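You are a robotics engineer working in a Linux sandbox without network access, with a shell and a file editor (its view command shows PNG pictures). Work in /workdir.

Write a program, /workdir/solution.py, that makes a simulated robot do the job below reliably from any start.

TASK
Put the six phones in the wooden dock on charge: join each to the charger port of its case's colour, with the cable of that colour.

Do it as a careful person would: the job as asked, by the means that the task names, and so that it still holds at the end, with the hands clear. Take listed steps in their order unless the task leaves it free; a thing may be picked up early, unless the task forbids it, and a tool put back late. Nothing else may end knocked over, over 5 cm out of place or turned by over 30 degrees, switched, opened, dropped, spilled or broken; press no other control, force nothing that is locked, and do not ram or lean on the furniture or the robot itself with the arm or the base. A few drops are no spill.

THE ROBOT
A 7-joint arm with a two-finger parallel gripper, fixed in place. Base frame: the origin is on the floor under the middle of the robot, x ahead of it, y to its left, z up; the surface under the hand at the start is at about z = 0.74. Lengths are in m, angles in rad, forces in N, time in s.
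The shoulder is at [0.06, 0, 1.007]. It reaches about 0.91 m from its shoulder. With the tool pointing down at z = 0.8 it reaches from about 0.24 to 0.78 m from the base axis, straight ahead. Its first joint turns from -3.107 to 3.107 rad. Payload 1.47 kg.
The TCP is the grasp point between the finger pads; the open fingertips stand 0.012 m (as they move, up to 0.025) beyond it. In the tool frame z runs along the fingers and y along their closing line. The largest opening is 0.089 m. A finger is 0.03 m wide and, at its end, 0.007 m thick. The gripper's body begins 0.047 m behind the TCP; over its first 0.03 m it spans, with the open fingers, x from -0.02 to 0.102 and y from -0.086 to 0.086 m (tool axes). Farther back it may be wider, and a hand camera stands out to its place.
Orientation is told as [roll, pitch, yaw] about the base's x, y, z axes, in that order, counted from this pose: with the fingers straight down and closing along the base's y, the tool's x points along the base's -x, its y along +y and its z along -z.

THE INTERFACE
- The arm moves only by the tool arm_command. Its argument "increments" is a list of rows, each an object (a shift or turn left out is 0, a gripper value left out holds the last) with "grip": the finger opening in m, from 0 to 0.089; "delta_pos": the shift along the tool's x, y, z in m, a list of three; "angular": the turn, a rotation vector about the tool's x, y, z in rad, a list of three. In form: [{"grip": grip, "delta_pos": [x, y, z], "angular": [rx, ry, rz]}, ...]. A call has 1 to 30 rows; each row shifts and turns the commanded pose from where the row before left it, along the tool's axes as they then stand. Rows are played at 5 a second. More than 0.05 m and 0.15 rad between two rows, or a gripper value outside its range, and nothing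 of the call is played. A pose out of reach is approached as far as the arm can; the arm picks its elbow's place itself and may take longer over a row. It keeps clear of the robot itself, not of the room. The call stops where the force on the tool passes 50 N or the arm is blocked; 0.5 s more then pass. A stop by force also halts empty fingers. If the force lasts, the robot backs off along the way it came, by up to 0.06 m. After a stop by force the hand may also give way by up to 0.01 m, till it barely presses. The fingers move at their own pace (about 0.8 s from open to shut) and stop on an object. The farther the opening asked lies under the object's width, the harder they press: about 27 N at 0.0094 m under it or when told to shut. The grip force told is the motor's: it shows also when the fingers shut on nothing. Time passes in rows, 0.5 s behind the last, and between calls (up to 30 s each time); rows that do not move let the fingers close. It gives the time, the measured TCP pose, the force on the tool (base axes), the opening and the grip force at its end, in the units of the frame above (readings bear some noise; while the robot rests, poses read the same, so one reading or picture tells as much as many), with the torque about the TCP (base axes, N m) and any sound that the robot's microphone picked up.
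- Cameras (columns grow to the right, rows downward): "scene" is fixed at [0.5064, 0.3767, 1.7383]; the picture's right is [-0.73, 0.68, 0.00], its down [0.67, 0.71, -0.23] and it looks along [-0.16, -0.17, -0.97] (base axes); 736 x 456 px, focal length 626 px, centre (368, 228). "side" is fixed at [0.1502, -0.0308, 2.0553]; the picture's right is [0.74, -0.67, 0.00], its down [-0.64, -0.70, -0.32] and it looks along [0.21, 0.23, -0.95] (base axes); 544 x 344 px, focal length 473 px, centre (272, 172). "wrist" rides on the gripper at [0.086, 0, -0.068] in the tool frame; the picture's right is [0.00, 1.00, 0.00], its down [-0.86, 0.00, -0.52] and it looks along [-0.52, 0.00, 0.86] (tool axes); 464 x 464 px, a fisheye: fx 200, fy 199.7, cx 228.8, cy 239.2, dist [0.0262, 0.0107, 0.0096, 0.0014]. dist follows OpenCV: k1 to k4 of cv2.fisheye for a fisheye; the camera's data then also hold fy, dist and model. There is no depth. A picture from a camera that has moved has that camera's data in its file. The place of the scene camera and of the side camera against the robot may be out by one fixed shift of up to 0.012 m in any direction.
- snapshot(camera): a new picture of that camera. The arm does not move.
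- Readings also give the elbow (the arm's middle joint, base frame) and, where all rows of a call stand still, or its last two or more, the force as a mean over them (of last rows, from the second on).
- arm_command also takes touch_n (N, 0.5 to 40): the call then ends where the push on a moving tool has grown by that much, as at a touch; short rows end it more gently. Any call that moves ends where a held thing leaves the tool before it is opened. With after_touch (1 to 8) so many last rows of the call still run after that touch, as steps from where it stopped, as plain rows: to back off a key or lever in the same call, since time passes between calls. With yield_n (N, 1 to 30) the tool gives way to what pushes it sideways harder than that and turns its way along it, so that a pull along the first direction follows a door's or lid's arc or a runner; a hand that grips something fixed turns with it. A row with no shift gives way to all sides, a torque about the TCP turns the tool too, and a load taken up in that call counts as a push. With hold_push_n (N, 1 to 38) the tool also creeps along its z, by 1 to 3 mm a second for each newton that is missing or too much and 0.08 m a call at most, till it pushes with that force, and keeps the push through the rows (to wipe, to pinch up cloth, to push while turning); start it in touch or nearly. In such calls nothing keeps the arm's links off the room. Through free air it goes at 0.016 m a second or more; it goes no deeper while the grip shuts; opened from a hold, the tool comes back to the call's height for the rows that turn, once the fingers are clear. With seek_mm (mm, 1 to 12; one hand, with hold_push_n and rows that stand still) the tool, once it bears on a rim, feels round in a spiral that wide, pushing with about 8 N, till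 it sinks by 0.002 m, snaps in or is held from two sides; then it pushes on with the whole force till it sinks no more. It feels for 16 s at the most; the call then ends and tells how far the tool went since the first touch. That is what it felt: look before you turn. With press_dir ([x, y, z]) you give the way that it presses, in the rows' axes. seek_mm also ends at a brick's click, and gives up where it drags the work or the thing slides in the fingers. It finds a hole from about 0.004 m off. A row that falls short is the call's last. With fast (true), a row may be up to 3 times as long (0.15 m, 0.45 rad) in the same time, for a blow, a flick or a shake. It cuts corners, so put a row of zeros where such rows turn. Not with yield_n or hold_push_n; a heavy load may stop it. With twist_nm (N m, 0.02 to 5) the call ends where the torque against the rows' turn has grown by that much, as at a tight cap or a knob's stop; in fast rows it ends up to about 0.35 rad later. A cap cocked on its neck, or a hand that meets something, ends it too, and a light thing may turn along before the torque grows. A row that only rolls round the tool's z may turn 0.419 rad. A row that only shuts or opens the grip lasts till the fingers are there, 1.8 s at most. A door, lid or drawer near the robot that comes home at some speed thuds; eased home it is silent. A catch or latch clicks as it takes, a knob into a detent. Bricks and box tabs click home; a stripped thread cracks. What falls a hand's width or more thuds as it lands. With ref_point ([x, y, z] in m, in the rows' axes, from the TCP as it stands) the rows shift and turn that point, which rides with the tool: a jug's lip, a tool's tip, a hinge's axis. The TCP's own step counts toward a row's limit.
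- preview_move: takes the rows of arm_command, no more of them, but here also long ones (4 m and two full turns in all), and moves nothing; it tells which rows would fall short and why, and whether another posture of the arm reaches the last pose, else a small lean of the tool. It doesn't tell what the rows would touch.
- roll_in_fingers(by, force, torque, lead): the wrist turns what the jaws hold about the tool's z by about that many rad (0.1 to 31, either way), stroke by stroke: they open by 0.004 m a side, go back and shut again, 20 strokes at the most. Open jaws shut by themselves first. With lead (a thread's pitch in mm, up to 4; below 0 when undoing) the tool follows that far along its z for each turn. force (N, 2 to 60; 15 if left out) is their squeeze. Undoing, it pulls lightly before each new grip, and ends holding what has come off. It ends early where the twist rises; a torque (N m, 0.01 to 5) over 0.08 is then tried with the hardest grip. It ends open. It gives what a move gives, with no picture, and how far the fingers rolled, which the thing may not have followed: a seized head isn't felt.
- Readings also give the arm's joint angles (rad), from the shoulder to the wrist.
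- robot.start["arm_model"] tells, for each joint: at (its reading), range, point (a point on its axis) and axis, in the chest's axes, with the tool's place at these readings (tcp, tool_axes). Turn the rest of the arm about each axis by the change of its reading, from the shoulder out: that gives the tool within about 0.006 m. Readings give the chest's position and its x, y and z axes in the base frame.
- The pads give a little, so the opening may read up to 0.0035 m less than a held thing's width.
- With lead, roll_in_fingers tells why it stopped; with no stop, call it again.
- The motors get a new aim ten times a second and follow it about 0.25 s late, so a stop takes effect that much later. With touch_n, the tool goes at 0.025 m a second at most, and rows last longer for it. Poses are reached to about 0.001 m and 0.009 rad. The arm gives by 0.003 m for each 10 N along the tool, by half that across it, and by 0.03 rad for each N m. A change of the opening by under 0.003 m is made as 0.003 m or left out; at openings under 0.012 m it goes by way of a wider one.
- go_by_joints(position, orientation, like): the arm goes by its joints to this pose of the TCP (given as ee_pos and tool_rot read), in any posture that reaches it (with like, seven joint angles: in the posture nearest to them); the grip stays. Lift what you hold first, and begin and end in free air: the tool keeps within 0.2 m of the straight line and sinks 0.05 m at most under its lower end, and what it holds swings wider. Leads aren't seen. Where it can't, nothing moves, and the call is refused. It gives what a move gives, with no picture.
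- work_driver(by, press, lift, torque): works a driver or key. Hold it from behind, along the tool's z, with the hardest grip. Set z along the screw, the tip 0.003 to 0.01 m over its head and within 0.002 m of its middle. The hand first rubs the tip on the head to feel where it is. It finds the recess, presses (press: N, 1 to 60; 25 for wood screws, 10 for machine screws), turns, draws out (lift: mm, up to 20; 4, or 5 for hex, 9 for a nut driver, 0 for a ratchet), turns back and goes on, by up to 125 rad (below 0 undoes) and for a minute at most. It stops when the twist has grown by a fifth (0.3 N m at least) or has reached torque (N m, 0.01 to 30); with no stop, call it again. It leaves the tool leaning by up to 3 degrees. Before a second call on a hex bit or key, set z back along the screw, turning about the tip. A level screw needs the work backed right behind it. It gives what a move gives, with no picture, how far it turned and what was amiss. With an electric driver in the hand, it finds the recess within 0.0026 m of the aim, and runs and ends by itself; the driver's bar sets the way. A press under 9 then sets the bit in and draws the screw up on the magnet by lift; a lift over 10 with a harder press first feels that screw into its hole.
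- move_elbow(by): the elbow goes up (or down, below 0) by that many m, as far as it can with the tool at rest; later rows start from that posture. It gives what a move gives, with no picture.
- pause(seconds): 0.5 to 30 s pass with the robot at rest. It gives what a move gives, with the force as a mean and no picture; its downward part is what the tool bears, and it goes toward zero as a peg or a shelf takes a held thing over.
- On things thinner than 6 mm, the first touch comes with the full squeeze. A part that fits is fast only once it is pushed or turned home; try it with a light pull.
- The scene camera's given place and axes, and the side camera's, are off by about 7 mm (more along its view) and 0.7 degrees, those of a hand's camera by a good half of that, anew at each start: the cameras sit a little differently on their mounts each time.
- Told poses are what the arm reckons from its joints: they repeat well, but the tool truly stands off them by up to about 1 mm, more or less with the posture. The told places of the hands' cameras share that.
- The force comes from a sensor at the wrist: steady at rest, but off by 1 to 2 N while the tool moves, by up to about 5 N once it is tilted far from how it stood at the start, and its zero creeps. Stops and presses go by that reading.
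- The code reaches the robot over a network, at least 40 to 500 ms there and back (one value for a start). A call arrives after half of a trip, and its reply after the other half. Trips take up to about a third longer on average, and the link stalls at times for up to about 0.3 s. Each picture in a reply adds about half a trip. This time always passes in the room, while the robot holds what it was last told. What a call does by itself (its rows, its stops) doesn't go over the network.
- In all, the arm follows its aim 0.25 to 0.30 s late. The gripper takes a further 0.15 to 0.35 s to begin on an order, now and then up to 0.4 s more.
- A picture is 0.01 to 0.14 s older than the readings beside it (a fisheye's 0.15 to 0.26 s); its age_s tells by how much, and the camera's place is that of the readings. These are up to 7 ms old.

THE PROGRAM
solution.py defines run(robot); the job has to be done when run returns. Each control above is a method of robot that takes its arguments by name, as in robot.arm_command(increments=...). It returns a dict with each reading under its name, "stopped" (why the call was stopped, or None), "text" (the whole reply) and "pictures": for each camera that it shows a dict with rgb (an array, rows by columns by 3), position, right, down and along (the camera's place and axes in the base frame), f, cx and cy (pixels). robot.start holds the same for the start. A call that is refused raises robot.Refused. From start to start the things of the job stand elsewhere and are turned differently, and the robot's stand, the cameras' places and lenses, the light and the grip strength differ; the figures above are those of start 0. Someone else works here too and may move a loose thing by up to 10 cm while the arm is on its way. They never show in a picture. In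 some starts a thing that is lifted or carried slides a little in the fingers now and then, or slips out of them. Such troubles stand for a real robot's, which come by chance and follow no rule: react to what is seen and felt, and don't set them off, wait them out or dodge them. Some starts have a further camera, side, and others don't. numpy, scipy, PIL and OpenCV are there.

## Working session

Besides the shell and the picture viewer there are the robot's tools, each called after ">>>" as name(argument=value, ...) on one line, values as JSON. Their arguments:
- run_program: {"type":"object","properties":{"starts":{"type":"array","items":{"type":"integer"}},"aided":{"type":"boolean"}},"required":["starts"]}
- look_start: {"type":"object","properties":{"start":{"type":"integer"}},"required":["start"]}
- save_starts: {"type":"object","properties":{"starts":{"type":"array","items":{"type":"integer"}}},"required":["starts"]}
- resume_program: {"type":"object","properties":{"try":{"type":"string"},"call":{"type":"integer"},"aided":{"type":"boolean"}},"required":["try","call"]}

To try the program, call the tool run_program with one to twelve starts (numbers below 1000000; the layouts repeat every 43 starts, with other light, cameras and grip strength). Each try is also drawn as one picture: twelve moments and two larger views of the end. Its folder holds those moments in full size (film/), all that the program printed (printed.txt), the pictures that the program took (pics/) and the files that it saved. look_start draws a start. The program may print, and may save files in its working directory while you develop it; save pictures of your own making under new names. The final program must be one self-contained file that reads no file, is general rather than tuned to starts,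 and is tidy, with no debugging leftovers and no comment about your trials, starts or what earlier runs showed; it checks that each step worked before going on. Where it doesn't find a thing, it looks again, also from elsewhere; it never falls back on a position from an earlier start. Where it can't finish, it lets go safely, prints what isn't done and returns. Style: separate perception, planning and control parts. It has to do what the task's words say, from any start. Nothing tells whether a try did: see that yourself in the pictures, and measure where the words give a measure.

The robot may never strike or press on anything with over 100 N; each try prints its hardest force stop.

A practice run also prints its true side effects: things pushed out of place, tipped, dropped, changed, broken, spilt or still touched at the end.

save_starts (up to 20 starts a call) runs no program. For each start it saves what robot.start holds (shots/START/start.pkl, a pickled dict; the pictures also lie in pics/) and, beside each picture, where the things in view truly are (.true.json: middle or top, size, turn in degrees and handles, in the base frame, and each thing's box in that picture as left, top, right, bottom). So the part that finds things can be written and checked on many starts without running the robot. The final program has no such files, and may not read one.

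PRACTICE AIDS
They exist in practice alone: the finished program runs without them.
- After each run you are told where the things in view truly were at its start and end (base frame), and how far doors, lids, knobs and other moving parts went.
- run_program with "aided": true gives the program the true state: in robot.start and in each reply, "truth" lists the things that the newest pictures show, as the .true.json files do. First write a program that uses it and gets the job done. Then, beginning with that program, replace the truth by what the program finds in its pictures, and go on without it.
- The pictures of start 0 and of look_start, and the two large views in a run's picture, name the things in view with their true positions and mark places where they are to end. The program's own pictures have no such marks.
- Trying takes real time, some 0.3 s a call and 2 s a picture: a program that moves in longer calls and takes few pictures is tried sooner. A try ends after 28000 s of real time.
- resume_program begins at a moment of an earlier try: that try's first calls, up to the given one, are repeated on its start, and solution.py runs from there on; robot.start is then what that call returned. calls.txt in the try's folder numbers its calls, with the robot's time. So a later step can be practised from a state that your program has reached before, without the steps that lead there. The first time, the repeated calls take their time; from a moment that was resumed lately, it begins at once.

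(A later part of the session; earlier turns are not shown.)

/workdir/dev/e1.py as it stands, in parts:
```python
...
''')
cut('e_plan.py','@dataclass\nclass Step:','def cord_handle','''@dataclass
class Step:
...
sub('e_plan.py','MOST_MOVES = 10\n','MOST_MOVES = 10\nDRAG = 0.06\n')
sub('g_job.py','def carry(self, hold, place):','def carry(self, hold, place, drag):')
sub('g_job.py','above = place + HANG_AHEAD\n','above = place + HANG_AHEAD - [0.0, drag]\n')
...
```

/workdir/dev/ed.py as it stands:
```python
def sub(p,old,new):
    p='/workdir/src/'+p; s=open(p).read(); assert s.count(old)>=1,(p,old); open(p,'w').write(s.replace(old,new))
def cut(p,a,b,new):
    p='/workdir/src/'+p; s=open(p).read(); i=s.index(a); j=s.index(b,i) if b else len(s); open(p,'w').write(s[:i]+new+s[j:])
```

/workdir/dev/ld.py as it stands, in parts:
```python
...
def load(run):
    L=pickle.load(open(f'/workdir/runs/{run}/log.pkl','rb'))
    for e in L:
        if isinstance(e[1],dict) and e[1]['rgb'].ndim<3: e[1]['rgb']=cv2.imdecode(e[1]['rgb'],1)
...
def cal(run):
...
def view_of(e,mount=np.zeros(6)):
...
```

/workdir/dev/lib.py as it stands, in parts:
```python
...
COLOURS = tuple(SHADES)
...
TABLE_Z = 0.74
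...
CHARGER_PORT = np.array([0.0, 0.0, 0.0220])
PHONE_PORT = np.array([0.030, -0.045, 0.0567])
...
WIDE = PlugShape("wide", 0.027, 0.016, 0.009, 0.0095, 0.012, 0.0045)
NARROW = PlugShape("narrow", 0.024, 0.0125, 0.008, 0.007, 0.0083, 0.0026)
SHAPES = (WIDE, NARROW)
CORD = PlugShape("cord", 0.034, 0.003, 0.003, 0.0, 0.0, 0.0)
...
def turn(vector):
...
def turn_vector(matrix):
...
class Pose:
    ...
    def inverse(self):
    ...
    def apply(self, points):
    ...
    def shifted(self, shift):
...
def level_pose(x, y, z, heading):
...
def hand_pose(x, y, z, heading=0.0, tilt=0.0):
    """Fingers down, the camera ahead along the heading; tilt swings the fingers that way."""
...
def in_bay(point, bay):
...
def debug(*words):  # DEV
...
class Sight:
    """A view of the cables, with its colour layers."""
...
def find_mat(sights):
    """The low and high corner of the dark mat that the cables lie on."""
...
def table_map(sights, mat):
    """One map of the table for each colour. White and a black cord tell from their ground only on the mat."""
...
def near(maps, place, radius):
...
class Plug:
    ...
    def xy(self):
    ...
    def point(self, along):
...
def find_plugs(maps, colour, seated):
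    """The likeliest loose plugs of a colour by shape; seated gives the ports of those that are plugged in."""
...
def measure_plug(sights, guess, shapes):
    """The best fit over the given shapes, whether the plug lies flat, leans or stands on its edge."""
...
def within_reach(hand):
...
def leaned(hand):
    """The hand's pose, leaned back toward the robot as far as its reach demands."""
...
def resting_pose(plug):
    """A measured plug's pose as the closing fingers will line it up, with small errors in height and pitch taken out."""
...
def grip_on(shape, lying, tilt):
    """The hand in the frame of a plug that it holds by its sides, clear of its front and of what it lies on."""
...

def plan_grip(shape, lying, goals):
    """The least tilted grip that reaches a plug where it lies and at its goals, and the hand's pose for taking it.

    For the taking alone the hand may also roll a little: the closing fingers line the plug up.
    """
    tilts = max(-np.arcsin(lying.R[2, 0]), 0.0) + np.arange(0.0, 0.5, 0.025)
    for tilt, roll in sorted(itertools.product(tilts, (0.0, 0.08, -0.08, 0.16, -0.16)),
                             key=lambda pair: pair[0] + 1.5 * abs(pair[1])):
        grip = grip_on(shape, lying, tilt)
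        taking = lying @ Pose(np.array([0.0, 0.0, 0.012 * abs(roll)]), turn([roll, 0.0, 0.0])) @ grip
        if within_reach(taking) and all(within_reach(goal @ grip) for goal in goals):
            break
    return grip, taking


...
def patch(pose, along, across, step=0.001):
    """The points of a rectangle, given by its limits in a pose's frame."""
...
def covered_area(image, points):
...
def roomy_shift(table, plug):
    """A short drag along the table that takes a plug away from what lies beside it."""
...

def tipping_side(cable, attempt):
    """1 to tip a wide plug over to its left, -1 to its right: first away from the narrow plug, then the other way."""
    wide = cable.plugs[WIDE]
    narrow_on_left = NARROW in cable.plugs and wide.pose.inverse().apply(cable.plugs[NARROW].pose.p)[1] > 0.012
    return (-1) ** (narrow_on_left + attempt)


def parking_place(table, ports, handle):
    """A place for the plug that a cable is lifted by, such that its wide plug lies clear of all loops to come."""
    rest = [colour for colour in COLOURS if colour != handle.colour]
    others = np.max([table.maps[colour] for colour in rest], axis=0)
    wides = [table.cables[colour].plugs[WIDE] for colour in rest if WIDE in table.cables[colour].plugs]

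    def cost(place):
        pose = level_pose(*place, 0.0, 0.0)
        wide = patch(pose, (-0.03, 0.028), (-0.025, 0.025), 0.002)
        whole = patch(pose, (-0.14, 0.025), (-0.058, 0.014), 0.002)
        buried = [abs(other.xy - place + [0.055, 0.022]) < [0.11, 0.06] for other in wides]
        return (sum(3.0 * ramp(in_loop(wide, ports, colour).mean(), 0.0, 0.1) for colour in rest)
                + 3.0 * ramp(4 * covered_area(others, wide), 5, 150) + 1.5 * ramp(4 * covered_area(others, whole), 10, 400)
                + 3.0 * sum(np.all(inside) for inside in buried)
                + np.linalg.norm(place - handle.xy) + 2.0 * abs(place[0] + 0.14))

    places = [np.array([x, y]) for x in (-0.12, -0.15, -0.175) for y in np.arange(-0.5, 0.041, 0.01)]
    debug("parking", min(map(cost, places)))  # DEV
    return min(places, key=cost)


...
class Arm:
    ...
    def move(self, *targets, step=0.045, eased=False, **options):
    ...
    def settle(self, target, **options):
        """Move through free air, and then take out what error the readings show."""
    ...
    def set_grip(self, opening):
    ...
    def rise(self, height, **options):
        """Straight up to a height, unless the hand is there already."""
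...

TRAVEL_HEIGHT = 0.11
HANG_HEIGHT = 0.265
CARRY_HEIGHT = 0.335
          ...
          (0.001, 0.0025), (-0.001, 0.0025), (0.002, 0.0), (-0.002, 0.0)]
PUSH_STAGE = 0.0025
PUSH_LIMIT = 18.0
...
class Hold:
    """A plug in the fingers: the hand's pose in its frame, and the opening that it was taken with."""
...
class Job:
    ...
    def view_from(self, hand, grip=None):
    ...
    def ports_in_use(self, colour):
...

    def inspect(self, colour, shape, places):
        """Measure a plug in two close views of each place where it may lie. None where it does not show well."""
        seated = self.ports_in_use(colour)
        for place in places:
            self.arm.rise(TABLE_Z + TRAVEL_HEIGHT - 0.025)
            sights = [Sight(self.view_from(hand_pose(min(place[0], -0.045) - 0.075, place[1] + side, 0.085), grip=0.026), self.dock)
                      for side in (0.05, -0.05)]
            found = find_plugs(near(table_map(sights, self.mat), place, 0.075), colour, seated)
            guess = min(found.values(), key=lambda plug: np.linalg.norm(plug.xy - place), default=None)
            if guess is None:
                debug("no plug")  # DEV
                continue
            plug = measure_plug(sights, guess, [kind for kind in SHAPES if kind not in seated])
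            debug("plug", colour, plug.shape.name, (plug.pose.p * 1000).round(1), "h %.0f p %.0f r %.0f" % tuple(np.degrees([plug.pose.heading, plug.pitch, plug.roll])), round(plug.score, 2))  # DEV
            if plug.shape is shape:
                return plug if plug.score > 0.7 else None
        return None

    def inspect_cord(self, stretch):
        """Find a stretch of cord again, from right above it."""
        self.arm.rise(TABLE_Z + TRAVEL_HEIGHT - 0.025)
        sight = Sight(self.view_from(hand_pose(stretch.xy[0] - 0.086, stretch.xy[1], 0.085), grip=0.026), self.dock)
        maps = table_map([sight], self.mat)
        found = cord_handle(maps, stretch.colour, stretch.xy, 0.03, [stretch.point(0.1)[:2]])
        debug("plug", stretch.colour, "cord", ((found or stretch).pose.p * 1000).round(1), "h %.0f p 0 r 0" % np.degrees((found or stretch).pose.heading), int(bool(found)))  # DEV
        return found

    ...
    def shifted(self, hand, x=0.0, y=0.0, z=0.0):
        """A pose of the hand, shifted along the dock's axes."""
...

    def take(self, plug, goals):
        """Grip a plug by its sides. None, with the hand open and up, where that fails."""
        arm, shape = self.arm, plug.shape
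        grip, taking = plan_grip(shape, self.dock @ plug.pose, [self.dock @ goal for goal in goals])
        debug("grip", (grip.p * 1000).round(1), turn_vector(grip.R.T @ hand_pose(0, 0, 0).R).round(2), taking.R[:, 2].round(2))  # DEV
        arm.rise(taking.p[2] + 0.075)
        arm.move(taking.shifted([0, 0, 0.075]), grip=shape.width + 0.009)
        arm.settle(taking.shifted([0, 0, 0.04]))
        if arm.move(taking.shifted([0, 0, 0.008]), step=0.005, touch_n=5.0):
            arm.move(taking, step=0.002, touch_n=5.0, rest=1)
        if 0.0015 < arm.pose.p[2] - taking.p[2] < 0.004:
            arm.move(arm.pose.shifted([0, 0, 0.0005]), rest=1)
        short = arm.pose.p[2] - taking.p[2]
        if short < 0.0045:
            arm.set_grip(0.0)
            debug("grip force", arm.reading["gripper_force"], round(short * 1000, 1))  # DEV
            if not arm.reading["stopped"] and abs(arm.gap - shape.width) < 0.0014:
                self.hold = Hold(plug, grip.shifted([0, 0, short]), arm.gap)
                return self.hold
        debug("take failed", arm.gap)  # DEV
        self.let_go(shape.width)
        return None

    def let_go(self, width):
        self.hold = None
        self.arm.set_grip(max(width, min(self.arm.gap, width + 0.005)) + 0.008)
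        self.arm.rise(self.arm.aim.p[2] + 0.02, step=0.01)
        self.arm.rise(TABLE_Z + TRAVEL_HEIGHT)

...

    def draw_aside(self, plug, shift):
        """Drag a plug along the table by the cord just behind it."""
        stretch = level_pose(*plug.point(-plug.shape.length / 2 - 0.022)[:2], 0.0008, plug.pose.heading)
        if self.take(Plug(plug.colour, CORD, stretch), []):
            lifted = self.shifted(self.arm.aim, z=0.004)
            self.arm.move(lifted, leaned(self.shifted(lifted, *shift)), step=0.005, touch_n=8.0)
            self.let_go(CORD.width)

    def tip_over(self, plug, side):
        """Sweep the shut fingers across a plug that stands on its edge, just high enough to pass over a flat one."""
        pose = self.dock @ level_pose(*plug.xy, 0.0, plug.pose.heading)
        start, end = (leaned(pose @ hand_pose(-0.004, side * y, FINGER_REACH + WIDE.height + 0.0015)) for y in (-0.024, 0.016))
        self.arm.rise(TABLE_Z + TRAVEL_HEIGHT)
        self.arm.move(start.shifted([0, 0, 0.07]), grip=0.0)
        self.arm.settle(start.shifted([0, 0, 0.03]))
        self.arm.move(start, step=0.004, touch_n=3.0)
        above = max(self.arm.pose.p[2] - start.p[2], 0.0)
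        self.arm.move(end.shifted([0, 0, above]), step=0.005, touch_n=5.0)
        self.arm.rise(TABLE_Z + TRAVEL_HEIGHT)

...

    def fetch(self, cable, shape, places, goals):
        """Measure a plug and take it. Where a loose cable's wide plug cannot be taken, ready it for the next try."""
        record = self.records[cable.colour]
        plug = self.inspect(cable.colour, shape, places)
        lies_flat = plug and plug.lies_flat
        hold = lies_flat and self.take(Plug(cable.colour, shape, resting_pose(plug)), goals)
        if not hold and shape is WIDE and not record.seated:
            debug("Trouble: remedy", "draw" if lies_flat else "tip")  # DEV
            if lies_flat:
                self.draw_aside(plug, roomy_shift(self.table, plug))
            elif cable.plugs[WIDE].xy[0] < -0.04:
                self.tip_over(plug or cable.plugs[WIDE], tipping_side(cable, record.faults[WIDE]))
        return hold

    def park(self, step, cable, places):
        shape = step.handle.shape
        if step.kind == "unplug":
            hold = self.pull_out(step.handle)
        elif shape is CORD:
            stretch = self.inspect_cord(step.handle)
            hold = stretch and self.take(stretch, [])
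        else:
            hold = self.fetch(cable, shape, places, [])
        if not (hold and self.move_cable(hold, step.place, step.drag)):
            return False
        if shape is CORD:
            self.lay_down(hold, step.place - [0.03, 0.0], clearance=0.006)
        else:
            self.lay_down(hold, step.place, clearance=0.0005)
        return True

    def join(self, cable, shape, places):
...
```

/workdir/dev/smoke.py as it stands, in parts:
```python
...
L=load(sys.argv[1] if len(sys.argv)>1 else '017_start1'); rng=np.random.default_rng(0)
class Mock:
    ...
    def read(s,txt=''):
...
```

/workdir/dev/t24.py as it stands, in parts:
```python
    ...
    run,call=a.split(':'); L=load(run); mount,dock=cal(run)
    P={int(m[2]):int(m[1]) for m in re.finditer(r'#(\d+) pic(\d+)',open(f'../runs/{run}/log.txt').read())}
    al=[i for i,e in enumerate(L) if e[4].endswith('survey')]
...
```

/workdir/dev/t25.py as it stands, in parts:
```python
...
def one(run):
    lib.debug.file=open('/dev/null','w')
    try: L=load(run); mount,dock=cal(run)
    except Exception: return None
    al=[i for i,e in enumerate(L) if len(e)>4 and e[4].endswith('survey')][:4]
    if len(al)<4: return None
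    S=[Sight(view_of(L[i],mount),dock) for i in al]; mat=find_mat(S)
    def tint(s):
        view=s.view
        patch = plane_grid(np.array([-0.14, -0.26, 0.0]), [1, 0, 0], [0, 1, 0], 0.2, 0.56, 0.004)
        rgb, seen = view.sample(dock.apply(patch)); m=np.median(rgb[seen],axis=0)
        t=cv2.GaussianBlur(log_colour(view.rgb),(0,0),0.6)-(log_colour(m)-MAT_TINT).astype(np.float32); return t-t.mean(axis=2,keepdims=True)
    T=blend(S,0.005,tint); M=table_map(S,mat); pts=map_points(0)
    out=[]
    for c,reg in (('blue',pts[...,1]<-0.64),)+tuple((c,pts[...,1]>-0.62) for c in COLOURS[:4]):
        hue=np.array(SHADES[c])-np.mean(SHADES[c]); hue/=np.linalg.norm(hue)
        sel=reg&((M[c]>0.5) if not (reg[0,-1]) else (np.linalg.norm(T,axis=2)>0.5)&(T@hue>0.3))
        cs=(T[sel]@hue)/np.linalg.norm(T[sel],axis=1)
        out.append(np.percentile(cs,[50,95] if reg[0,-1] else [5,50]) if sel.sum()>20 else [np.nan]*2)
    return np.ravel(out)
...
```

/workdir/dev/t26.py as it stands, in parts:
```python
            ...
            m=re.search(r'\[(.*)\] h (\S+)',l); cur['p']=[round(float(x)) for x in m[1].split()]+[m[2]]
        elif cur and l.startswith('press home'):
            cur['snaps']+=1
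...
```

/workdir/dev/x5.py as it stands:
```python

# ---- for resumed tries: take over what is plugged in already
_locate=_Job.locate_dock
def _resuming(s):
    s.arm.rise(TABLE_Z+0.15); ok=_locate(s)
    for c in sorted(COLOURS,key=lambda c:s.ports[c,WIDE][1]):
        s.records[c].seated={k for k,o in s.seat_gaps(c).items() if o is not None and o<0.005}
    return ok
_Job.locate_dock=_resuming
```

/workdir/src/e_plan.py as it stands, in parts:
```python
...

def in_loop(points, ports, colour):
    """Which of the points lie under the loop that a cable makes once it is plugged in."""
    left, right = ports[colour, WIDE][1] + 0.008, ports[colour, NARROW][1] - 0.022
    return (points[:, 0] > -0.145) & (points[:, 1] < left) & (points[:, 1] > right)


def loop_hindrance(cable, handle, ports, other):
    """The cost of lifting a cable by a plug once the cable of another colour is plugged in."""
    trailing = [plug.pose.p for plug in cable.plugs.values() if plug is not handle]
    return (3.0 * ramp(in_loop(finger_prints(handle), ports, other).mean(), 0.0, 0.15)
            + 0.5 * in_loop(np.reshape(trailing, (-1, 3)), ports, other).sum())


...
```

View /workdir/tmp/m.png

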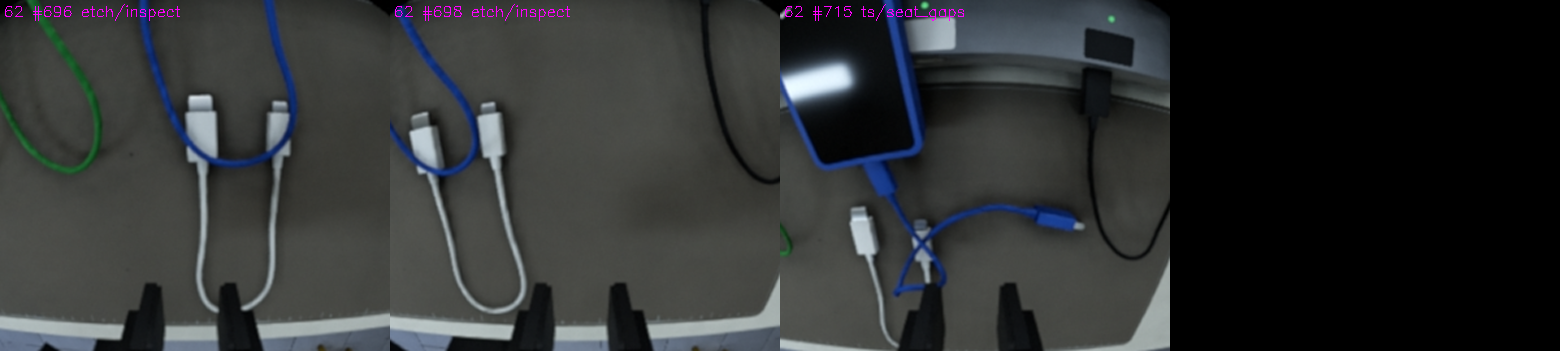

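```bash
cd /workdir/dev && python3 - <<'E'
from ed import *
# planning
cut('e_plan.py','def plan_grip(','\n\n# ====','''def plan_grip(shape, lying, goals, lean):
    """The least tilted grip that reaches a plug where it lies and at its goals, and the hand's pose for taking it.

    For the taking alone the hand is rolled by lean, or as reach demands: the closing fingers line the plug up.
    """
    tilts = max(-np.arcsin(lying.R[2, 0]), 0.0) + np.arange(0.0, 0.5, 0.025)
    rolls = (lean,) if lean else (0.0, 0.08, -0.08, 0.16, -0.16)
    for tilt, roll in sorted(itertools.product(tilts, rolls), key=lambda pair: pair[0] + 1.5 * abs(pair[1])):
        grip = grip_on(shape, lying, tilt)
        taking = lying @ Pose(np.array([0.0, 0.0, 0.012 * abs(roll)]), turn([roll, 0.0, 0.0])) @ grip
        if within_reach(taking) and all(within_reach(goal @ grip) for goal in goals):
            break
    return grip, taking
''')
cut('e_plan.py','def tipping_side(','def parking_place(','''def tipping_side(cable, plug, attempt):
    """1 to tip a plug over to its left, -1 to its right: first away from the cable's other end, then toward it."""
    pose = level_pose(*plug.pose.p, plug.pose.heading)
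    other_on_left = any(pose.inverse().apply(other.pose.p)[1] > 0.012 for other in cable.plugs.values())
    return (-1) ** (other_on_left + attempt)


def cord_behind(plug):
    return Plug(plug.colour, CORD, level_pose(*plug.point(-plug.shape.length / 2 - 0.022)[:2], 0.0008, plug.pose.heading))


def under_plugged_cord(table, records, handle):
    """Whether the fingers would catch the cord of a cable that is plugged in, and so pull at its phone."""
    half = handle.shape.length / 2
    between = patch(handle.pose, (half - 0.036, half), (-handle.shape.width / 2 - 0.004, handle.shape.width / 2 + 0.004))
    return any(covered_area(table.maps[colour], between) > 20 for colour in COLOURS
               if colour != handle.colour and records[colour].seated)


''')
# control
cut('g_job.py','    def inspect(self','    def inspect_cord(','''    def inspect(self, colour, shape, places):
        """Measure a plug in two close views of each place where it may lie. None where it does not show well.

        A plug on its edge is returned whatever its shape seems to be, as the two look alike that way.
        """
        seated = self.ports_in_use(colour)
        for place in places:
            self.arm.rise(TABLE_Z + LOOK_HEIGHT)
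            stations = [hand_pose(min(place[0], -0.045) - 0.075, place[1] + side, LOOK_HEIGHT) for side in (0.05, -0.05)]
            sights = [Sight(self.view_from(station, grip=0.026), self.dock) for station in stations]
            found = find_plugs(near(table_map(sights, self.mat), place, 0.075), colour, seated)
            guess = min(found.values(), key=lambda plug: np.linalg.norm(plug.xy - place), default=None)
            if guess is None:
                debug("no plug")  # DEV
                continue
            plug = measure_plug(sights, guess, [kind for kind in SHAPES if kind not in seated])
            debug("plug", colour, plug.shape.name, (plug.pose.p * 1000).round(1), "h %.0f p %.0f r %.0f" % tuple(np.degrees([plug.pose.heading, plug.pitch, plug.roll])), round(plug.score, 2))  # DEV
            if plug.score > 0.7 and (plug.shape is shape or not plug.lies_flat):
                return plug
        return None

''')
sub('g_job.py','''        self.arm.rise(TABLE_Z + TRAVEL_HEIGHT - 0.025)
        sight = Sight(self.view_from(hand_pose(stretch.xy[0] - 0.086, stretch.xy[1], 0.085), grip=0.026), self.dock)''','''        self.arm.rise(TABLE_Z + LOOK_HEIGHT)
        sight = Sight(self.view_from(hand_pose(stretch.xy[0] - 0.086, stretch.xy[1], LOOK_HEIGHT), grip=0.026), self.dock)''')
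sub('g_job.py','TRAVEL_HEIGHT = 0.11\n','LOOK_HEIGHT = 0.085\nTRAVEL_HEIGHT = 0.11\n')
cut('g_job.py','    def take(self','    def let_go(','''    def lower_onto(self, taking, opening):
        """Bring the open fingers down around a plug, and tell by how much something under them kept them short."""
        arm = self.arm
        arm.rise(taking.p[2] + 0.075)
        arm.move(taking.shifted([0, 0, 0.075]), grip=opening)
        arm.settle(taking.shifted([0, 0, 0.04]))
        if arm.move(taking.shifted([0, 0, 0.008]), step=0.005, touch_n=5.0):
            arm.move(taking, step=0.002, touch_n=5.0, rest=1)
        if 0.0015 < arm.pose.p[2] - taking.p[2] < 0.004:
            arm.move(arm.pose.shifted([0, 0, 0.0005]), rest=1)
        return arm.pose.p[2] - taking.p[2]

    def take(self, plug, goals, leans=()):
        """Grip a plug by its sides; where the fingers jam on its corners, try again with the hand rolled by each lean.

        None, with the hand open and up, where that fails.
        """
        arm, shape = self.arm, plug.shape
        for lean in (0.0, *leans):
            grip, taking = plan_grip(shape, self.dock @ plug.pose, [self.dock @ goal for goal in goals], lean)
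            debug("grip", (grip.p * 1000).round(1), turn_vector(grip.R.T @ hand_pose(0, 0, 0).R).round(2), taking.R[:, 2].round(2))  # DEV
            short = self.lower_onto(taking, shape.width + 0.009)
            if short < 0.0045:
                arm.set_grip(0.0)
                debug("grip force", arm.reading["gripper_force"], round(short * 1000, 1))  # DEV
                if not arm.reading["stopped"] and abs(arm.gap - shape.width) < 0.0014:
                    self.hold = Hold(plug, grip.shifted([0, 0, short]), arm.gap)
                    return self.hold
            debug("take failed", arm.gap)  # DEV
            jammed = shape.width < arm.gap < np.hypot(shape.width, shape.height) + 0.0005
            self.let_go(shape.width)
            if not (jammed or lean):
                break
        return None

''')
cut('g_job.py','    def draw_aside(','    def tip_over(','''    def draw_aside(self, plug):
        """Drag a plug along the table by the cord just behind it, to where the fingers have room."""
        stretch = cord_behind(plug)
        if not under_plugged_cord(self.table, self.records, stretch) and self.take(stretch, []):
            lifted = self.shifted(self.arm.aim, z=0.004)
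            self.arm.move(lifted, leaned(self.shifted(lifted, *roomy_shift(self.table, plug))), step=0.005, touch_n=8.0)
            self.let_go(CORD.width)

''')
cut('g_job.py','    def fetch(','    def park(','''    def fetch(self, cable, shape, places, goals):
        """Measure a plug and take it. Where a loose cable's wide plug cannot be taken, ready it for the next try."""
        record, hold = self.records[cable.colour], None
        plug = self.inspect(cable.colour, shape, places)
        lies_flat = plug and plug.lies_flat
        if lies_flat and (record.seated or not under_plugged_cord(self.table, self.records, plug)):
            lean = np.copysign(RETAKE_ROLL, plug.roll)
            hold = self.take(Plug(cable.colour, shape, resting_pose(plug)), goals, (lean, -lean))
        if not hold and shape is WIDE and not record.seated:
            debug("Trouble: remedy", "draw" if lies_flat else "tip")  # DEV
            plug = plug or cable.plugs[WIDE]
            if lies_flat:
                self.draw_aside(plug)
            elif plug.xy[0] < -0.04:
                self.tip_over(plug, tipping_side(cable, plug, record.faults[WIDE]))
        return hold

''')
sub('g_job.py','PUSH_STAGE = ','RETAKE_ROLL = 0.25\nPUSH_STAGE = ')
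sub('g_job.py','''            hold = stretch and self.take(stretch, [])
''','''            hold = stretch and not under_plugged_cord(self.table, self.records, stretch) and self.take(stretch, [])
''')
E
bash build.sh dev/wrap.py; N=500 python3 smoke.py; grep -E 'ERR|Traceback' ../tmp/log.txt | head -3
cat > t27.py <<'E'
# under_plugged_cord for every planned handle of logged runs
from ld import *
import lib,re,os
from multiprocessing import Pool
def one(run):
    lib.debug.file=open('/dev/null','w')
    try: L=load(run); mount,dock=cal(run)
    except Exception: return ''
    out=''; done=set(); pics=[]; cur=None
    for l in open(f'../runs/{run}/log.txt'):
        m=re.match(r'#(\d+) pic(\d+) \S*survey',l)
        if m: pics.append(int(m[2])); n=m[1]
        elif l.startswith('STEP'): w=l.split(); cur=dict(c=w[2],s=w[3],k=0,pics=pics,seen=False); pics=[]
        elif cur and l.startswith('press home'): done.add(cur['c'])
        elif cur and l.startswith('plug ') and not cur['seen'] and done and cur['c'] not in done:
            cur['seen']=True; m=re.search(r'plug \w+ (\w+) \[(.*)\] h (\S+)',l); p=np.array(m[2].split(),float)/1000
            if p[0]<-0.165: continue
            S=[Sight(view_of(L[i],mount),dock) for i in cur['pics']]; M=table_map(S,find_mat(S))
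            h=Plug(cur['c'],{'wide':WIDE,'narrow':NARROW,'cord':CORD}[m[1]],level_pose(*p,np.radians(float(m[3]))))
            half=h.shape.length/2; b=patch(h.pose,(half-0.036,half),(-h.shape.width/2-0.004,h.shape.width/2+0.004))
            a={c:round(covered_area(M[c],b)) for c in done}
            if max(a.values())>6: out+=f' #{n} {cur["c"]} {m[1]} {(p*1000).round()[:2]} { {c:v for c,v in a.items() if v>6} }'
    return run+out if out else ''
runs=[r for r in sorted(os.listdir('../runs')) if re.match(sys.argv[1],r)]
with Pool(2) as p: print(len(runs)); print('\n'.join(filter(None,p.map(one,runs))))
E
time python3 t27.py '0(21|22|23|25)'
```

```text
unused ['_tm']
cut
30.954636096954346
44
021_start35 #370 white wide [-118. -294.] {'black': 33}
021_start39 #201 white wide [ -41. -270.] {'black': 14}
021_start40 #196 white wide [ -64. -223.] {'black': 14} #330 red wide [ -67. -135.] {'black': 7}
021_start42 #305 green wide [-51.  59.] {'black': 8}
021_start46 #409 white wide [ -90. -290.] {'black': 26}
021_start48 #303 white wide [ -79. -281.] {'black': 24}
021_start50 #383 red wide [ -81. -189.] {'black': 7}
021_start53 #271 yellow wide [ -50. -379.] {'black': 9} #339 white wide [-100. -287.] {'black': 23}
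022_start103 #223 white wide [ -65. -274.] {'green': 29}
022_start105 #340 white wide [-107. -297.] {'black': 35} #409 blue wide [-155. -469.] {'black': 9}
022_start106 #331 red wide [ -79. -185.] {'black': 29}
022_start107 #373 yellow wide [ -54. -393.] {'black': 21}
022_start109 #354 yellow wide [ -45. -354.] {'black': 31} #423 white wide [-100. -285.] {'black': 22}
022_start110 #399 green wide [-31.  50.] {'black': 49}
022_start111 #371 red wide [ -80. -186.] {'black': 7}
022_start112 #297 white wide [ -75. -292.] {'black': 26}
023_start70 #293 red wide [-52.  43.] {'black': 107} #379 white wide [ -99. -236.] {'black': 10}
023_start71 #169 white wide [-136. -296.] {'black': 15} #245 white wide [-137. -259.] {'black': 70}
023_start72 #399 green wide [-6. 38.] {'black': 18}
023_start73 #236 red wide [ -46. -191.] {'black': 9} #305 white wide [-106. -252.] {'black': 36} #373 blue wide [-158. -476.] {'black': 9}
023_start75 #319 white wide [ -74. -264.] {'black': 62}
023_start76 #491 yellow wide [-126.  -48.] {'red': 24, 'black': 41}
023_start77 #258 white wide [-147. -254.] {'black': 16}
023_start78 #772 white wide [-135. -298.] {'blue': 8, 'black': 12} #1151 white wide [-165. -439.] {'black': 15}
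023_start79 #393 black wide [ -86. -343.] {'blue': 134}
025_start56 #560 blue narrow [-100. -540.] {'black': 9}
025_start57 #616 blue cord [ -66. -168.] {'yellow': 30, 'green': 27} #681 blue wide [ -54. -259.] {'green': 57} #820 black cord [-106.   62.] {'red': 24} #852 black cord [-110.   60.] {'red': 33}
025_start60 #428 white wide [-153. -281.] {'black': 69} #673 green wide [ -88. -169.] {'black': 11, 'yellow': 35}
025_start61 #337 red wide [-50. -98.] {'black': 11} #528 blue narrow [ -50. -552.] {'black': 8}
025_start62 #694 white narrow [-104. -340.] {'blue': 59, 'black': 24}
025_start63 #396 red wide [ -79. -184.] {'black': 58} #476 white cord [-154. -294.] {'black': 8} #518 white wide [-134. -372.] {'black': 21}
025_start65 #622 yellow narrow [-119. -407.] {'white': 76}
real	1m27.354s
user	2m38.855s
sys	0m4.185s
```

```bash
cd /workdir/dev && python3 - <<'E'
from ed import *
cut('e_plan.py','def in_loop(','def loop_hindrance','''def in_loop(points, ports, colour, margin=0.0):
    """Which of the points lie under the loop that a cable makes once it is plugged in."""
    left, right = ports[colour, WIDE][1] + 0.008, ports[colour, NARROW][1] - 0.022
    return (points[:, 0] > -0.145) & (points[:, 1] < left + margin) & (points[:, 1] > right - margin)


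''')
cut('e_plan.py','def under_plugged_cord(','def parking_place(','''def under_plugged_cord(table, ports, records, handle):
    """Whether the fingers would catch the cord of a cable that is plugged in, and so pull at its phone."""
    front, side = handle.shape.length / 2, handle.shape.width / 2 + 0.004
    between = patch(handle.pose, (front - 0.036, front), (-side, side))
    return any(covered_area(table.maps[colour], between[in_loop(between, ports, colour, margin=0.012)]) > 20
               for colour in COLOURS if colour != handle.colour and records[colour].seated)


''')
sub('g_job.py','under_plugged_cord(self.table, self.records, stretch)','self.is_fouled(stretch)')
sub('g_job.py','under_plugged_cord(self.table, self.records, plug)','self.is_fouled(plug)')
sub('g_job.py','''    def lower_onto(self''','''    def is_fouled(self, handle):
        return under_plugged_cord(self.table, self.ports, self.records, handle)

    def lower_onto(self''')
s=open('t27.py').read()
s=s.replace("covered_area(M[c],b))","covered_area(M[c],b[in_loop(b,PORTS,c,0.012)]))").replace("def one(run)","PORTS={(c,s):in_bay(p,i) for i,c in enumerate(COLOURS) for s,p in ((WIDE,CHARGER_PORT),(NARROW,PHONE_PORT))}\ndef one(run)")
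open('t27.py','w').write(s)
E
bash build.sh dev/wrap.py; python3 t27.py '0(21|22|23|25)';  N=500 python3 smoke.py; grep -E 'ERR|Traceback' ../tmp/log.txt | head -3; bash build.sh dev/wrap.py dev/x5.py
```

```text
44
022_start103 #223 white wide [ -65. -274.] {'green': 25}
023_start76 #491 yellow wide [-126.  -48.] {'red': 24}
023_start78 #772 white wide [-135. -298.] {'blue': 8}
023_start79 #393 black wide [ -86. -343.] {'blue': 134}
025_start57 #616 blue cord [ -66. -168.] {'yellow': 30, 'green': 27} #681 blue wide [ -54. -259.] {'green': 57}
025_start60 #673 green wide [ -88. -169.] {'yellow': 35}
025_start62 #694 white narrow [-104. -340.] {'blue': 59}
025_start65 #622 yellow narrow [-119. -407.] {'white': 76}
unused ['_tm']
cut
24.6578311920166
```

```bash
cd /workdir && sed -i 's/margin=0.012)\]) > 20/margin=0.012)]) > 30/' src/e_plan.py && bash dev/build.sh dev/wrap.py dev/x5.py && grep -c 'margin=0.012)\]) > 30' solution.py
```

```text
1
```

>>> resume_program(try="025_start64", call=662, aided=true)

```text
start 64: the program ran to its end; ended at 1133 s after 99 calls; force stops 0; side effects: none; picture: runs/026_start64/film.png
truly, at the start (base frame, m): green usb cable middle [0.185, 0.44, 0.744]; green wide plug middle [0.213, 0.518, 0.744], turned -35.0 degrees; green narrow plug middle [0.249, 0.495, 0.745], turned -34.0 degrees; black usb cable middle [0.219, 0.418, 0.742]; black wide plug middle [0.289, 0.466, 0.744], turned -70.0 degrees; black narrow plug middle [0.301, 0.423, 0.744], turned -70.0 degrees; red usb cable middle [0.214, 0.302, 0.742]; red wide plug middle [0.275, 0.359, 0.744], turned -62.0 degrees; red narrow plug middle [0.295, 0.321, 0.744], turned -62.0 degrees; white usb cable middle [0.323, 0.3, 0.742];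 white wide plug middle [0.381, 0.361, 0.744], turned -62.0 degrees; white narrow plug middle [0.402, 0.323, 0.744], turned -62.0 degrees; yellow usb cable middle [0.462, 0.174, 0.742]; yellow wide plug middle [0.495, 0.251, 0.744], turned -39.0 degrees; yellow narrow plug middle [0.53, 0.223, 0.744], turned -39.0 degrees; blue usb cable middle [0.567, 0.056, 0.742]
truly, at the end (base frame, m): green usb cable middle [0.356, 0.36, 0.77]; green wide plug middle [0.373, 0.429, 0.762], turned -45.0 degrees; green narrow plug middle [0.426, 0.419, 0.797], turned -45.0 degrees; black usb cable middle [0.549, 0.172, 0.777]; black wide plug middle [0.564, 0.238, 0.762], turned 135.0 degrees; black narrow plug middle [0.617, 0.228, 0.796], turned 135.0 degrees; red usb cable middle [0.229, 0.487, 0.767]; red wide plug middle [0.245, 0.557, 0.762], turned -45.0 degrees; red narrow plug middle [0.298, 0.546, 0.797], turned -45.0 degrees; white usb cable middle [0.488, 0.231, 0.768]; white wide plug middle [0.5, 0.302, 0.762], turned -45.0 degrees; white narrow plug middle [0.553, 0.291, 0.797], turned -45.0 degrees; yellow usb cable middle [0.294, 0.425, 0.763]; yellow wide plug middle [0.309, 0.493, 0.762], turned -45.0 degrees; yellow narrow plug middle [0.362, 0.483, 0.797], turned -45.0 degrees; blue usb cable middle [0.42, 0.296, 0.768]
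All six phones are on charge.
```

>>> resume_program(try="025_start62", call=694, aided=true)

```text
start 62: the program ran to its end; ended at 1393 s after 243 calls; force stops 0; side effects: none; picture: runs/027_start62/film.png
truly, at the start (base frame, m): green usb cable middle [0.166, 0.432, 0.742]; green wide plug middle [0.24, 0.471, 0.744], turned -78.0 degrees; green narrow plug middle [0.25, 0.428, 0.744], turned -78.0 degrees; black usb cable middle [0.27, 0.359, 0.742]; black wide plug middle [0.33, 0.417, 0.744], turned -61.0 degrees; black narrow plug middle [0.351, 0.379, 0.744], turned -61.0 degrees; red usb cable middle [0.353, 0.223, 0.742]; red wide plug middle [0.375, 0.304, 0.744], turned -31.0 degrees; red narrow plug middle [0.413, 0.281, 0.744], turned -31.0 degrees; white usb cable middle [0.457, 0.171, 0.742]; white wide plug middle [0.495, 0.245, 0.744], turned -43.0 degrees; white narrow plug middle [0.527, 0.215, 0.744], turned -43.0 degrees; yellow usb cable middle [0.52, 0.095, 0.742]; yellow wide plug middle [0.542, 0.176, 0.744], turned -30.0 degrees; yellow narrow plug middle [0.58, 0.154, 0.744], turned -30.0 degrees; blue usb cable middle [0.559, 0.01, 0.742]
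truly, at the end (base frame, m): green usb cable middle [0.462, 0.325, 0.769]; green wide plug middle [0.479, 0.394, 0.762], turned -45.0 degrees; green narrow plug middle [0.532, 0.384, 0.797], turned -45.0 degrees; black usb cable middle [0.654, 0.133, 0.77]; black wide plug middle [0.67, 0.203, 0.762], turned -45.0 degrees; black narrow plug middle [0.723, 0.193, 0.796], turned -45.0 degrees; red usb cable middle [0.338, 0.452, 0.764]; red wide plug middle [0.351, 0.521, 0.762], turned -45.0 degrees; red narrow plug middle [0.405, 0.511, 0.797], turned -45.0 degrees; white usb cable middle [0.59, 0.198, 0.768]; white wide plug middle [0.606, 0.266, 0.762], turned -45.0 degrees; white narrow plug middle [0.66, 0.256, 0.797], turned -45.0 degrees; yellow usb cable middle [0.399, 0.388, 0.768]; yellow wide plug middle [0.415, 0.457, 0.762], turned -46.0 degrees; yellow narrow plug middle [0.469, 0.448, 0.797], turned -45.0 degrees; blue usb cable middle [0.526, 0.261, 0.768]
All six phones are on charge.
```

>>> resume_program(try="025_start57", call=788, aided=true)

```text
start 57: the program ran to its end; ended at 1603 s after 178 calls; force stops 0; side effects: none; picture: runs/028_start57/film.png
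truly, at the start (base frame, m): green usb cable middle [0.446, 0.145, 0.742]; green wide plug middle [0.517, 0.188, 0.744], turned -74.0 degrees; green narrow plug middle [0.53, 0.146, 0.744], turned -73.0 degrees; black usb cable middle [0.346, 0.016, 0.742]; black wide plug middle [0.429, 0.015, 0.744], turned -106.0 degrees; black narrow plug middle [0.418, -0.027, 0.744], turned -106.0 degrees; red usb cable middle [0.46, -0.114, 0.742]; red wide plug middle [0.52, -0.104, 0.744], turned -65.0 degrees; red narrow plug middle [0.539, -0.144, 0.744], turned -65.0 degrees; white usb cable middle [0.349, -0.146, 0.742]; white wide plug middle [0.431, -0.129, 0.744], turned -93.0 degrees; white narrow plug middle [0.429, -0.173, 0.744], turned -93.0 degrees; yellow usb cable middle [0.441, -0.283, 0.742]; yellow wide plug middle [0.521, -0.258, 0.744], turned -88.0 degrees; yellow narrow plug middle [0.523, -0.301, 0.744], turned -88.0 degrees; blue usb cable middle [0.366, -0.296, 0.743]
truly, at the end (base frame, m): green usb cable middle [0.508, -0.099, 0.761]; green wide plug middle [0.567, -0.06, 0.761], turned -89.0 degrees; green narrow plug middle [0.597, -0.105, 0.795], turned -90.0 degrees; black usb cable middle [0.508, -0.368, 0.765]; black wide plug middle [0.567, -0.33, 0.761], turned -90.0 degrees; black narrow plug middle [0.597, -0.375, 0.796], turned -90.0 degrees; red usb cable middle [0.515, 0.127, 0.776]; red wide plug middle [0.567, 0.12, 0.762], turned -90.0 degrees; red narrow plug middle [0.597, 0.075, 0.797], turned -90.0 degrees; white usb cable middle [0.506, -0.277, 0.768]; white wide plug middle [0.567, -0.24, 0.763], turned -90.0 degrees; white narrow plug middle [0.597, -0.284, 0.797], turned -90.0 degrees; yellow usb cable middle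 [0.508, -0.006, 0.759]; yellow wide plug middle [0.567, 0.03, 0.761], turned -90.0 degrees; yellow narrow plug middle [0.597, -0.015, 0.795], turned -88.0 degrees; blue usb cable middle [0.505, -0.183, 0.769]
All six phones are on charge.
```

```bash
cd /workdir; python3 dev/sm.py 026_start64 027_start62 028_start57 | sed 's/Trouble: //g; s/!take failed/!tf/g' | cut -c1-260; cp -r src tmp/src_028;  python3 dev/sm.py 025_start60 025_start58 025_start59 025_start65| sed 's/Trouble: //g; s/ seat([^)]*)//g; s/!take failed/!tf/g; s/ unseen \[[^]]*\]//g' | grep -vE 'H[0-9]+/[0-9.]+ \| n[^|]* H[0-9]+/[0-9.]+$' | cut -c1-170
```

```text
== 026_start64
#45 join black n: | n[-40,-508,7] h-58 p-13 r-4 0.96 !tf 0.0144 !tf 0.0148 H8/5.2
== 027_start62
#43 join white w: | w[-104,-296,8] h1 p-5 r16 0.88 remedy draw !tf 0.0056
#69 join white w: | w[-106,-296,7] h-0 p4 r16 0.93 remedy draw T(lower_onto) !tf 0.0048
#95 join white w: | w[-106,-296,7] h-1 p5 r15 0.92 remedy draw !tf 0.0048
#120 park white c: | c[-168,-344,1] h7 p0 r0 1
#149 join white w: | n[-114,-444,11] h-6 p-11 r-77 0.95 remedy tip
#171 join white w: | w[-134,-392,5] h35 p2 r3 0.98 H9/8.5 | n[-21,-406,5] h-4 p2 r-7 0.93 H10/5.5
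== 028_start57
seat(blue w 3.5 0.25)
#43 join black w: | n[-39,10,5] h-1 p-0 r59 0.42 | n[-173,-94,11] h36 p6 r62 0.97 remedy tip
#69 join black w: | w[-165,-106,6] h30 p4 r6 0.98 H10/8.2 | n[-26,-500,5] h-6 p1 r-22 0.97 H8/6.0 seat(blue w 3.5 0.32) seat(blue w 3.5 0.3) I18/3.4 S18/0.5
== 025_start60
#31 park yellow w: | w[-140,-372,5] h-32 p-2 r-2 0.97
#63 join white w: | w[-65,-273,6] h-31 p-1 r-11 0.98 <thud> DROP(#76 z[-74, -345, 356])
#90 park red w: | w[-79,-141,6] h-29 p-1 r8 0.97 T(lay_down)
#194 park blue w: | w[-43,-510,5] h-13 p1 r10 0.97
#226 park red w: | w[-155,-27,6] h-11 p-2 r5 0.97
#327 park black c: | c[-190,-132,1] h-45 p0 r0 1
#356 join black w: | w[-197,-153,5] h-63 p1 r-1 0.98 H8/7.4 !no plug
#403 join black n: | n[-37,-397,7] h55 p-14 r-3 0.97 !tf 0.0144
#428 join white w: | w[-153,-281,7] h-119 p-7 r-4 0.83 T(take) !tf 0.0259 remedy draw T(take)
#533 join white w: | w[-178,-267,6] h-123 p-4 r-6 0.98 H9/7.8 | n[-58,-389,7] h11 p5 r-10 0.97 T(take) !tf 0.0211
#588 join white n: | n[-44,-393,6] h4 p4 r-9 0.97 T(take) !tf 0.0211
#613 park green n: | n[-128,5,5] h-6 p2 r5 0.97
#645 join green w: | w[-179,39,6] h13 p1 r9 0.97 <thud> DROP(#659 z[-26, -183, 322])
#741 join white n: | n[-44,-393,6] h4 p3 r-9 0.97 T(take) !tf 0.0218
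#765 join black n: | n[-26,-404,8] h41 p-12 r-4 0.92 T(take) !tf 0.0218
#789 unplug white w: <pop>
#822 join white w: | w[-120,-367,7] h-6 p-3 r-9 0.98 H8/6.1 | n[-45,-396,6] h7 p4 r-9 0.97 T(take) !tf 0.0211
#878 join white n: | n[-42,-395,6] h8 p3 r-10 0.97 T(take) !tf 0.0221
#902 join white n: | n[-40,-395,6] h6 p4 r-10 0.97 T(take) !tf 0.0218
#926 unplug black w: <pop>
#959 join black w: | w[-120,-458,5] h1 p-1 r3 0.98 H10/8.2 !no plug
#1008 join black n: | n[-51,-409,9] h55 p-16 r6 0.91 !tf 0.0141
#1033 join black n: | n[-45,-403,9] h59 p-15 r5 0.92 H8/4.1
#1069 unplug white w: <pop>
== 025_start58
#31 park red w: | w[-81,-141,6] h20 p-1 r8 0.98 DROP(#43 z[-89, -141, 78])
#58 join green w: | w[-80,-4,6] h31 p2 r5 0.97 <thud> DROP(#75 z[6, -182, 207]) !tf 0.0
#101 park blue w: | w[-47,-513,6] h36 p-0 r9 0.97
#133 park white c: | c[-104,-336,1] h30 p0 r0 1
#231 park yellow w: | w[-158,-391,6] h10 p2 r4 0.97
#263 join white w: | w[-185,-301,11] h34 p3 r84 0.97 remedy tip
#285 park yellow w: | w[-175,-409,6] h-5 p-2 r4 0.97
#317 join white w: | w[-206,-278,10] h52 p-2 r87 0.97 remedy tip
#339 park yellow w: | w[-175,-489,6] h-5 p-4 r2 0.97 T(lay_down)
#588 park black n: | n[-152,-110,6] h-23 p5 r6 0.97 T(lay_down)
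== 025_start59
#31 join yellow w: | w[-126,-368,6] h3 p2 r7 0.98 <thud> DROP(#44 z[-77, -139, 356])
#58 join white w: | w[-136,-278,6] h29 p-1 r10 0.98 T(take) <thud, thud> DROP(#74 z[24, -364, 254])
#88 park blue w: | w[-71,-461,5] h-0 p2 r11 0.98 T(lay_down)
#132 park green w: | w[-95,59,6] h-30 p0 r13 0.96 T(lay_down)
#177 park green w: | w[-175,42,6] h-6 p-0 r12 0.98
#221 park green w: | w[-177,-298,7] h-6 p-3 r12 0.97
#265 park white c: | c[-82,-294,1] h158 p0 r0 1
#362 park white c: | c[-164,-42,1] h38 p0 r0 1
#391 join white w: | w[-157,9,15] h-3 p4 r10 0.83 H11/7.6 !no plug
#442 join white n: | n[-53,-299,5] h13 p3 r5 0.97 H10/5.9
#545 park red n: | n[-55,-225,4] h22 p1 r4 0.98
#647 park black c: | c[-178,-126,1] h7 p0 r0 1
== 025_start65
#31 park white w: | w[-94,-278,6] h9 p2 r9 0.98
#130 park red w: | w[-54,-189,5] h-1 p2 r0 0.97
#162 join green w: | w[-188,6,5] h10 p-0 r9 0.97 <thud> DROP(#176 z[24, -183, 286])
#202 park white w: | w[-176,-268,6] h-5 p-1 r12 0.98 <thud, thud> DROP(#216 z[-138, -204, 355])
#242 park green c: | c[-76,-158,1] h-75 p0 r0 1
#339 join green w: | w[-161,29,8] h25 p-1 r86 0.96 remedy tip
#361 join green w: | n[-175,56,10] h39 p-2 r59 0.94 !no plug remedy tip
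#454 park black c: | c[-140,-68,1] h15 p0 r0 1
#622 park yellow n: | n[-119,-407,4] h18 p2 r-0 0.72 T(take) !tf 0.0215
#646 park yellow c: | c[-196,-388,1] h15 p0 r0 1
```

```bash
cd /workdir; ls; wc -l src/*.py; cat dev/fin.sh; cat dev/build.sh
```

```text
dev
pics
runs
shots
solution.py
src
start0
tmp
  133 src/a_head.py
   74 src/b_view.py
  167 src/c_dock.py
  391 src/d_cables.py
  302 src/e_plan.py
   99 src/f_arm.py
  488 src/g_job.py
 1654 total
#!/bin/bash
# the final file: no DEV lines
cd /workdir; cat src/[a-z]_*.py | grep -v '# DEV$' | python3 -c "
import sys,re
s=sys.stdin.read(); s=re.sub(r'\n+(# ={20,}\n# )',r'\n\n\n\1',s); s=re.sub(r'\n{4,}','\n\n\n',s); print(s.rstrip())" > solution.py
#!/bin/bash
# usage: build.sh [extra dev files]
cd /workdir; cat src/[a-z]_*.py > dev/lib.py; cat dev/lib.py "$@" > solution.py
```

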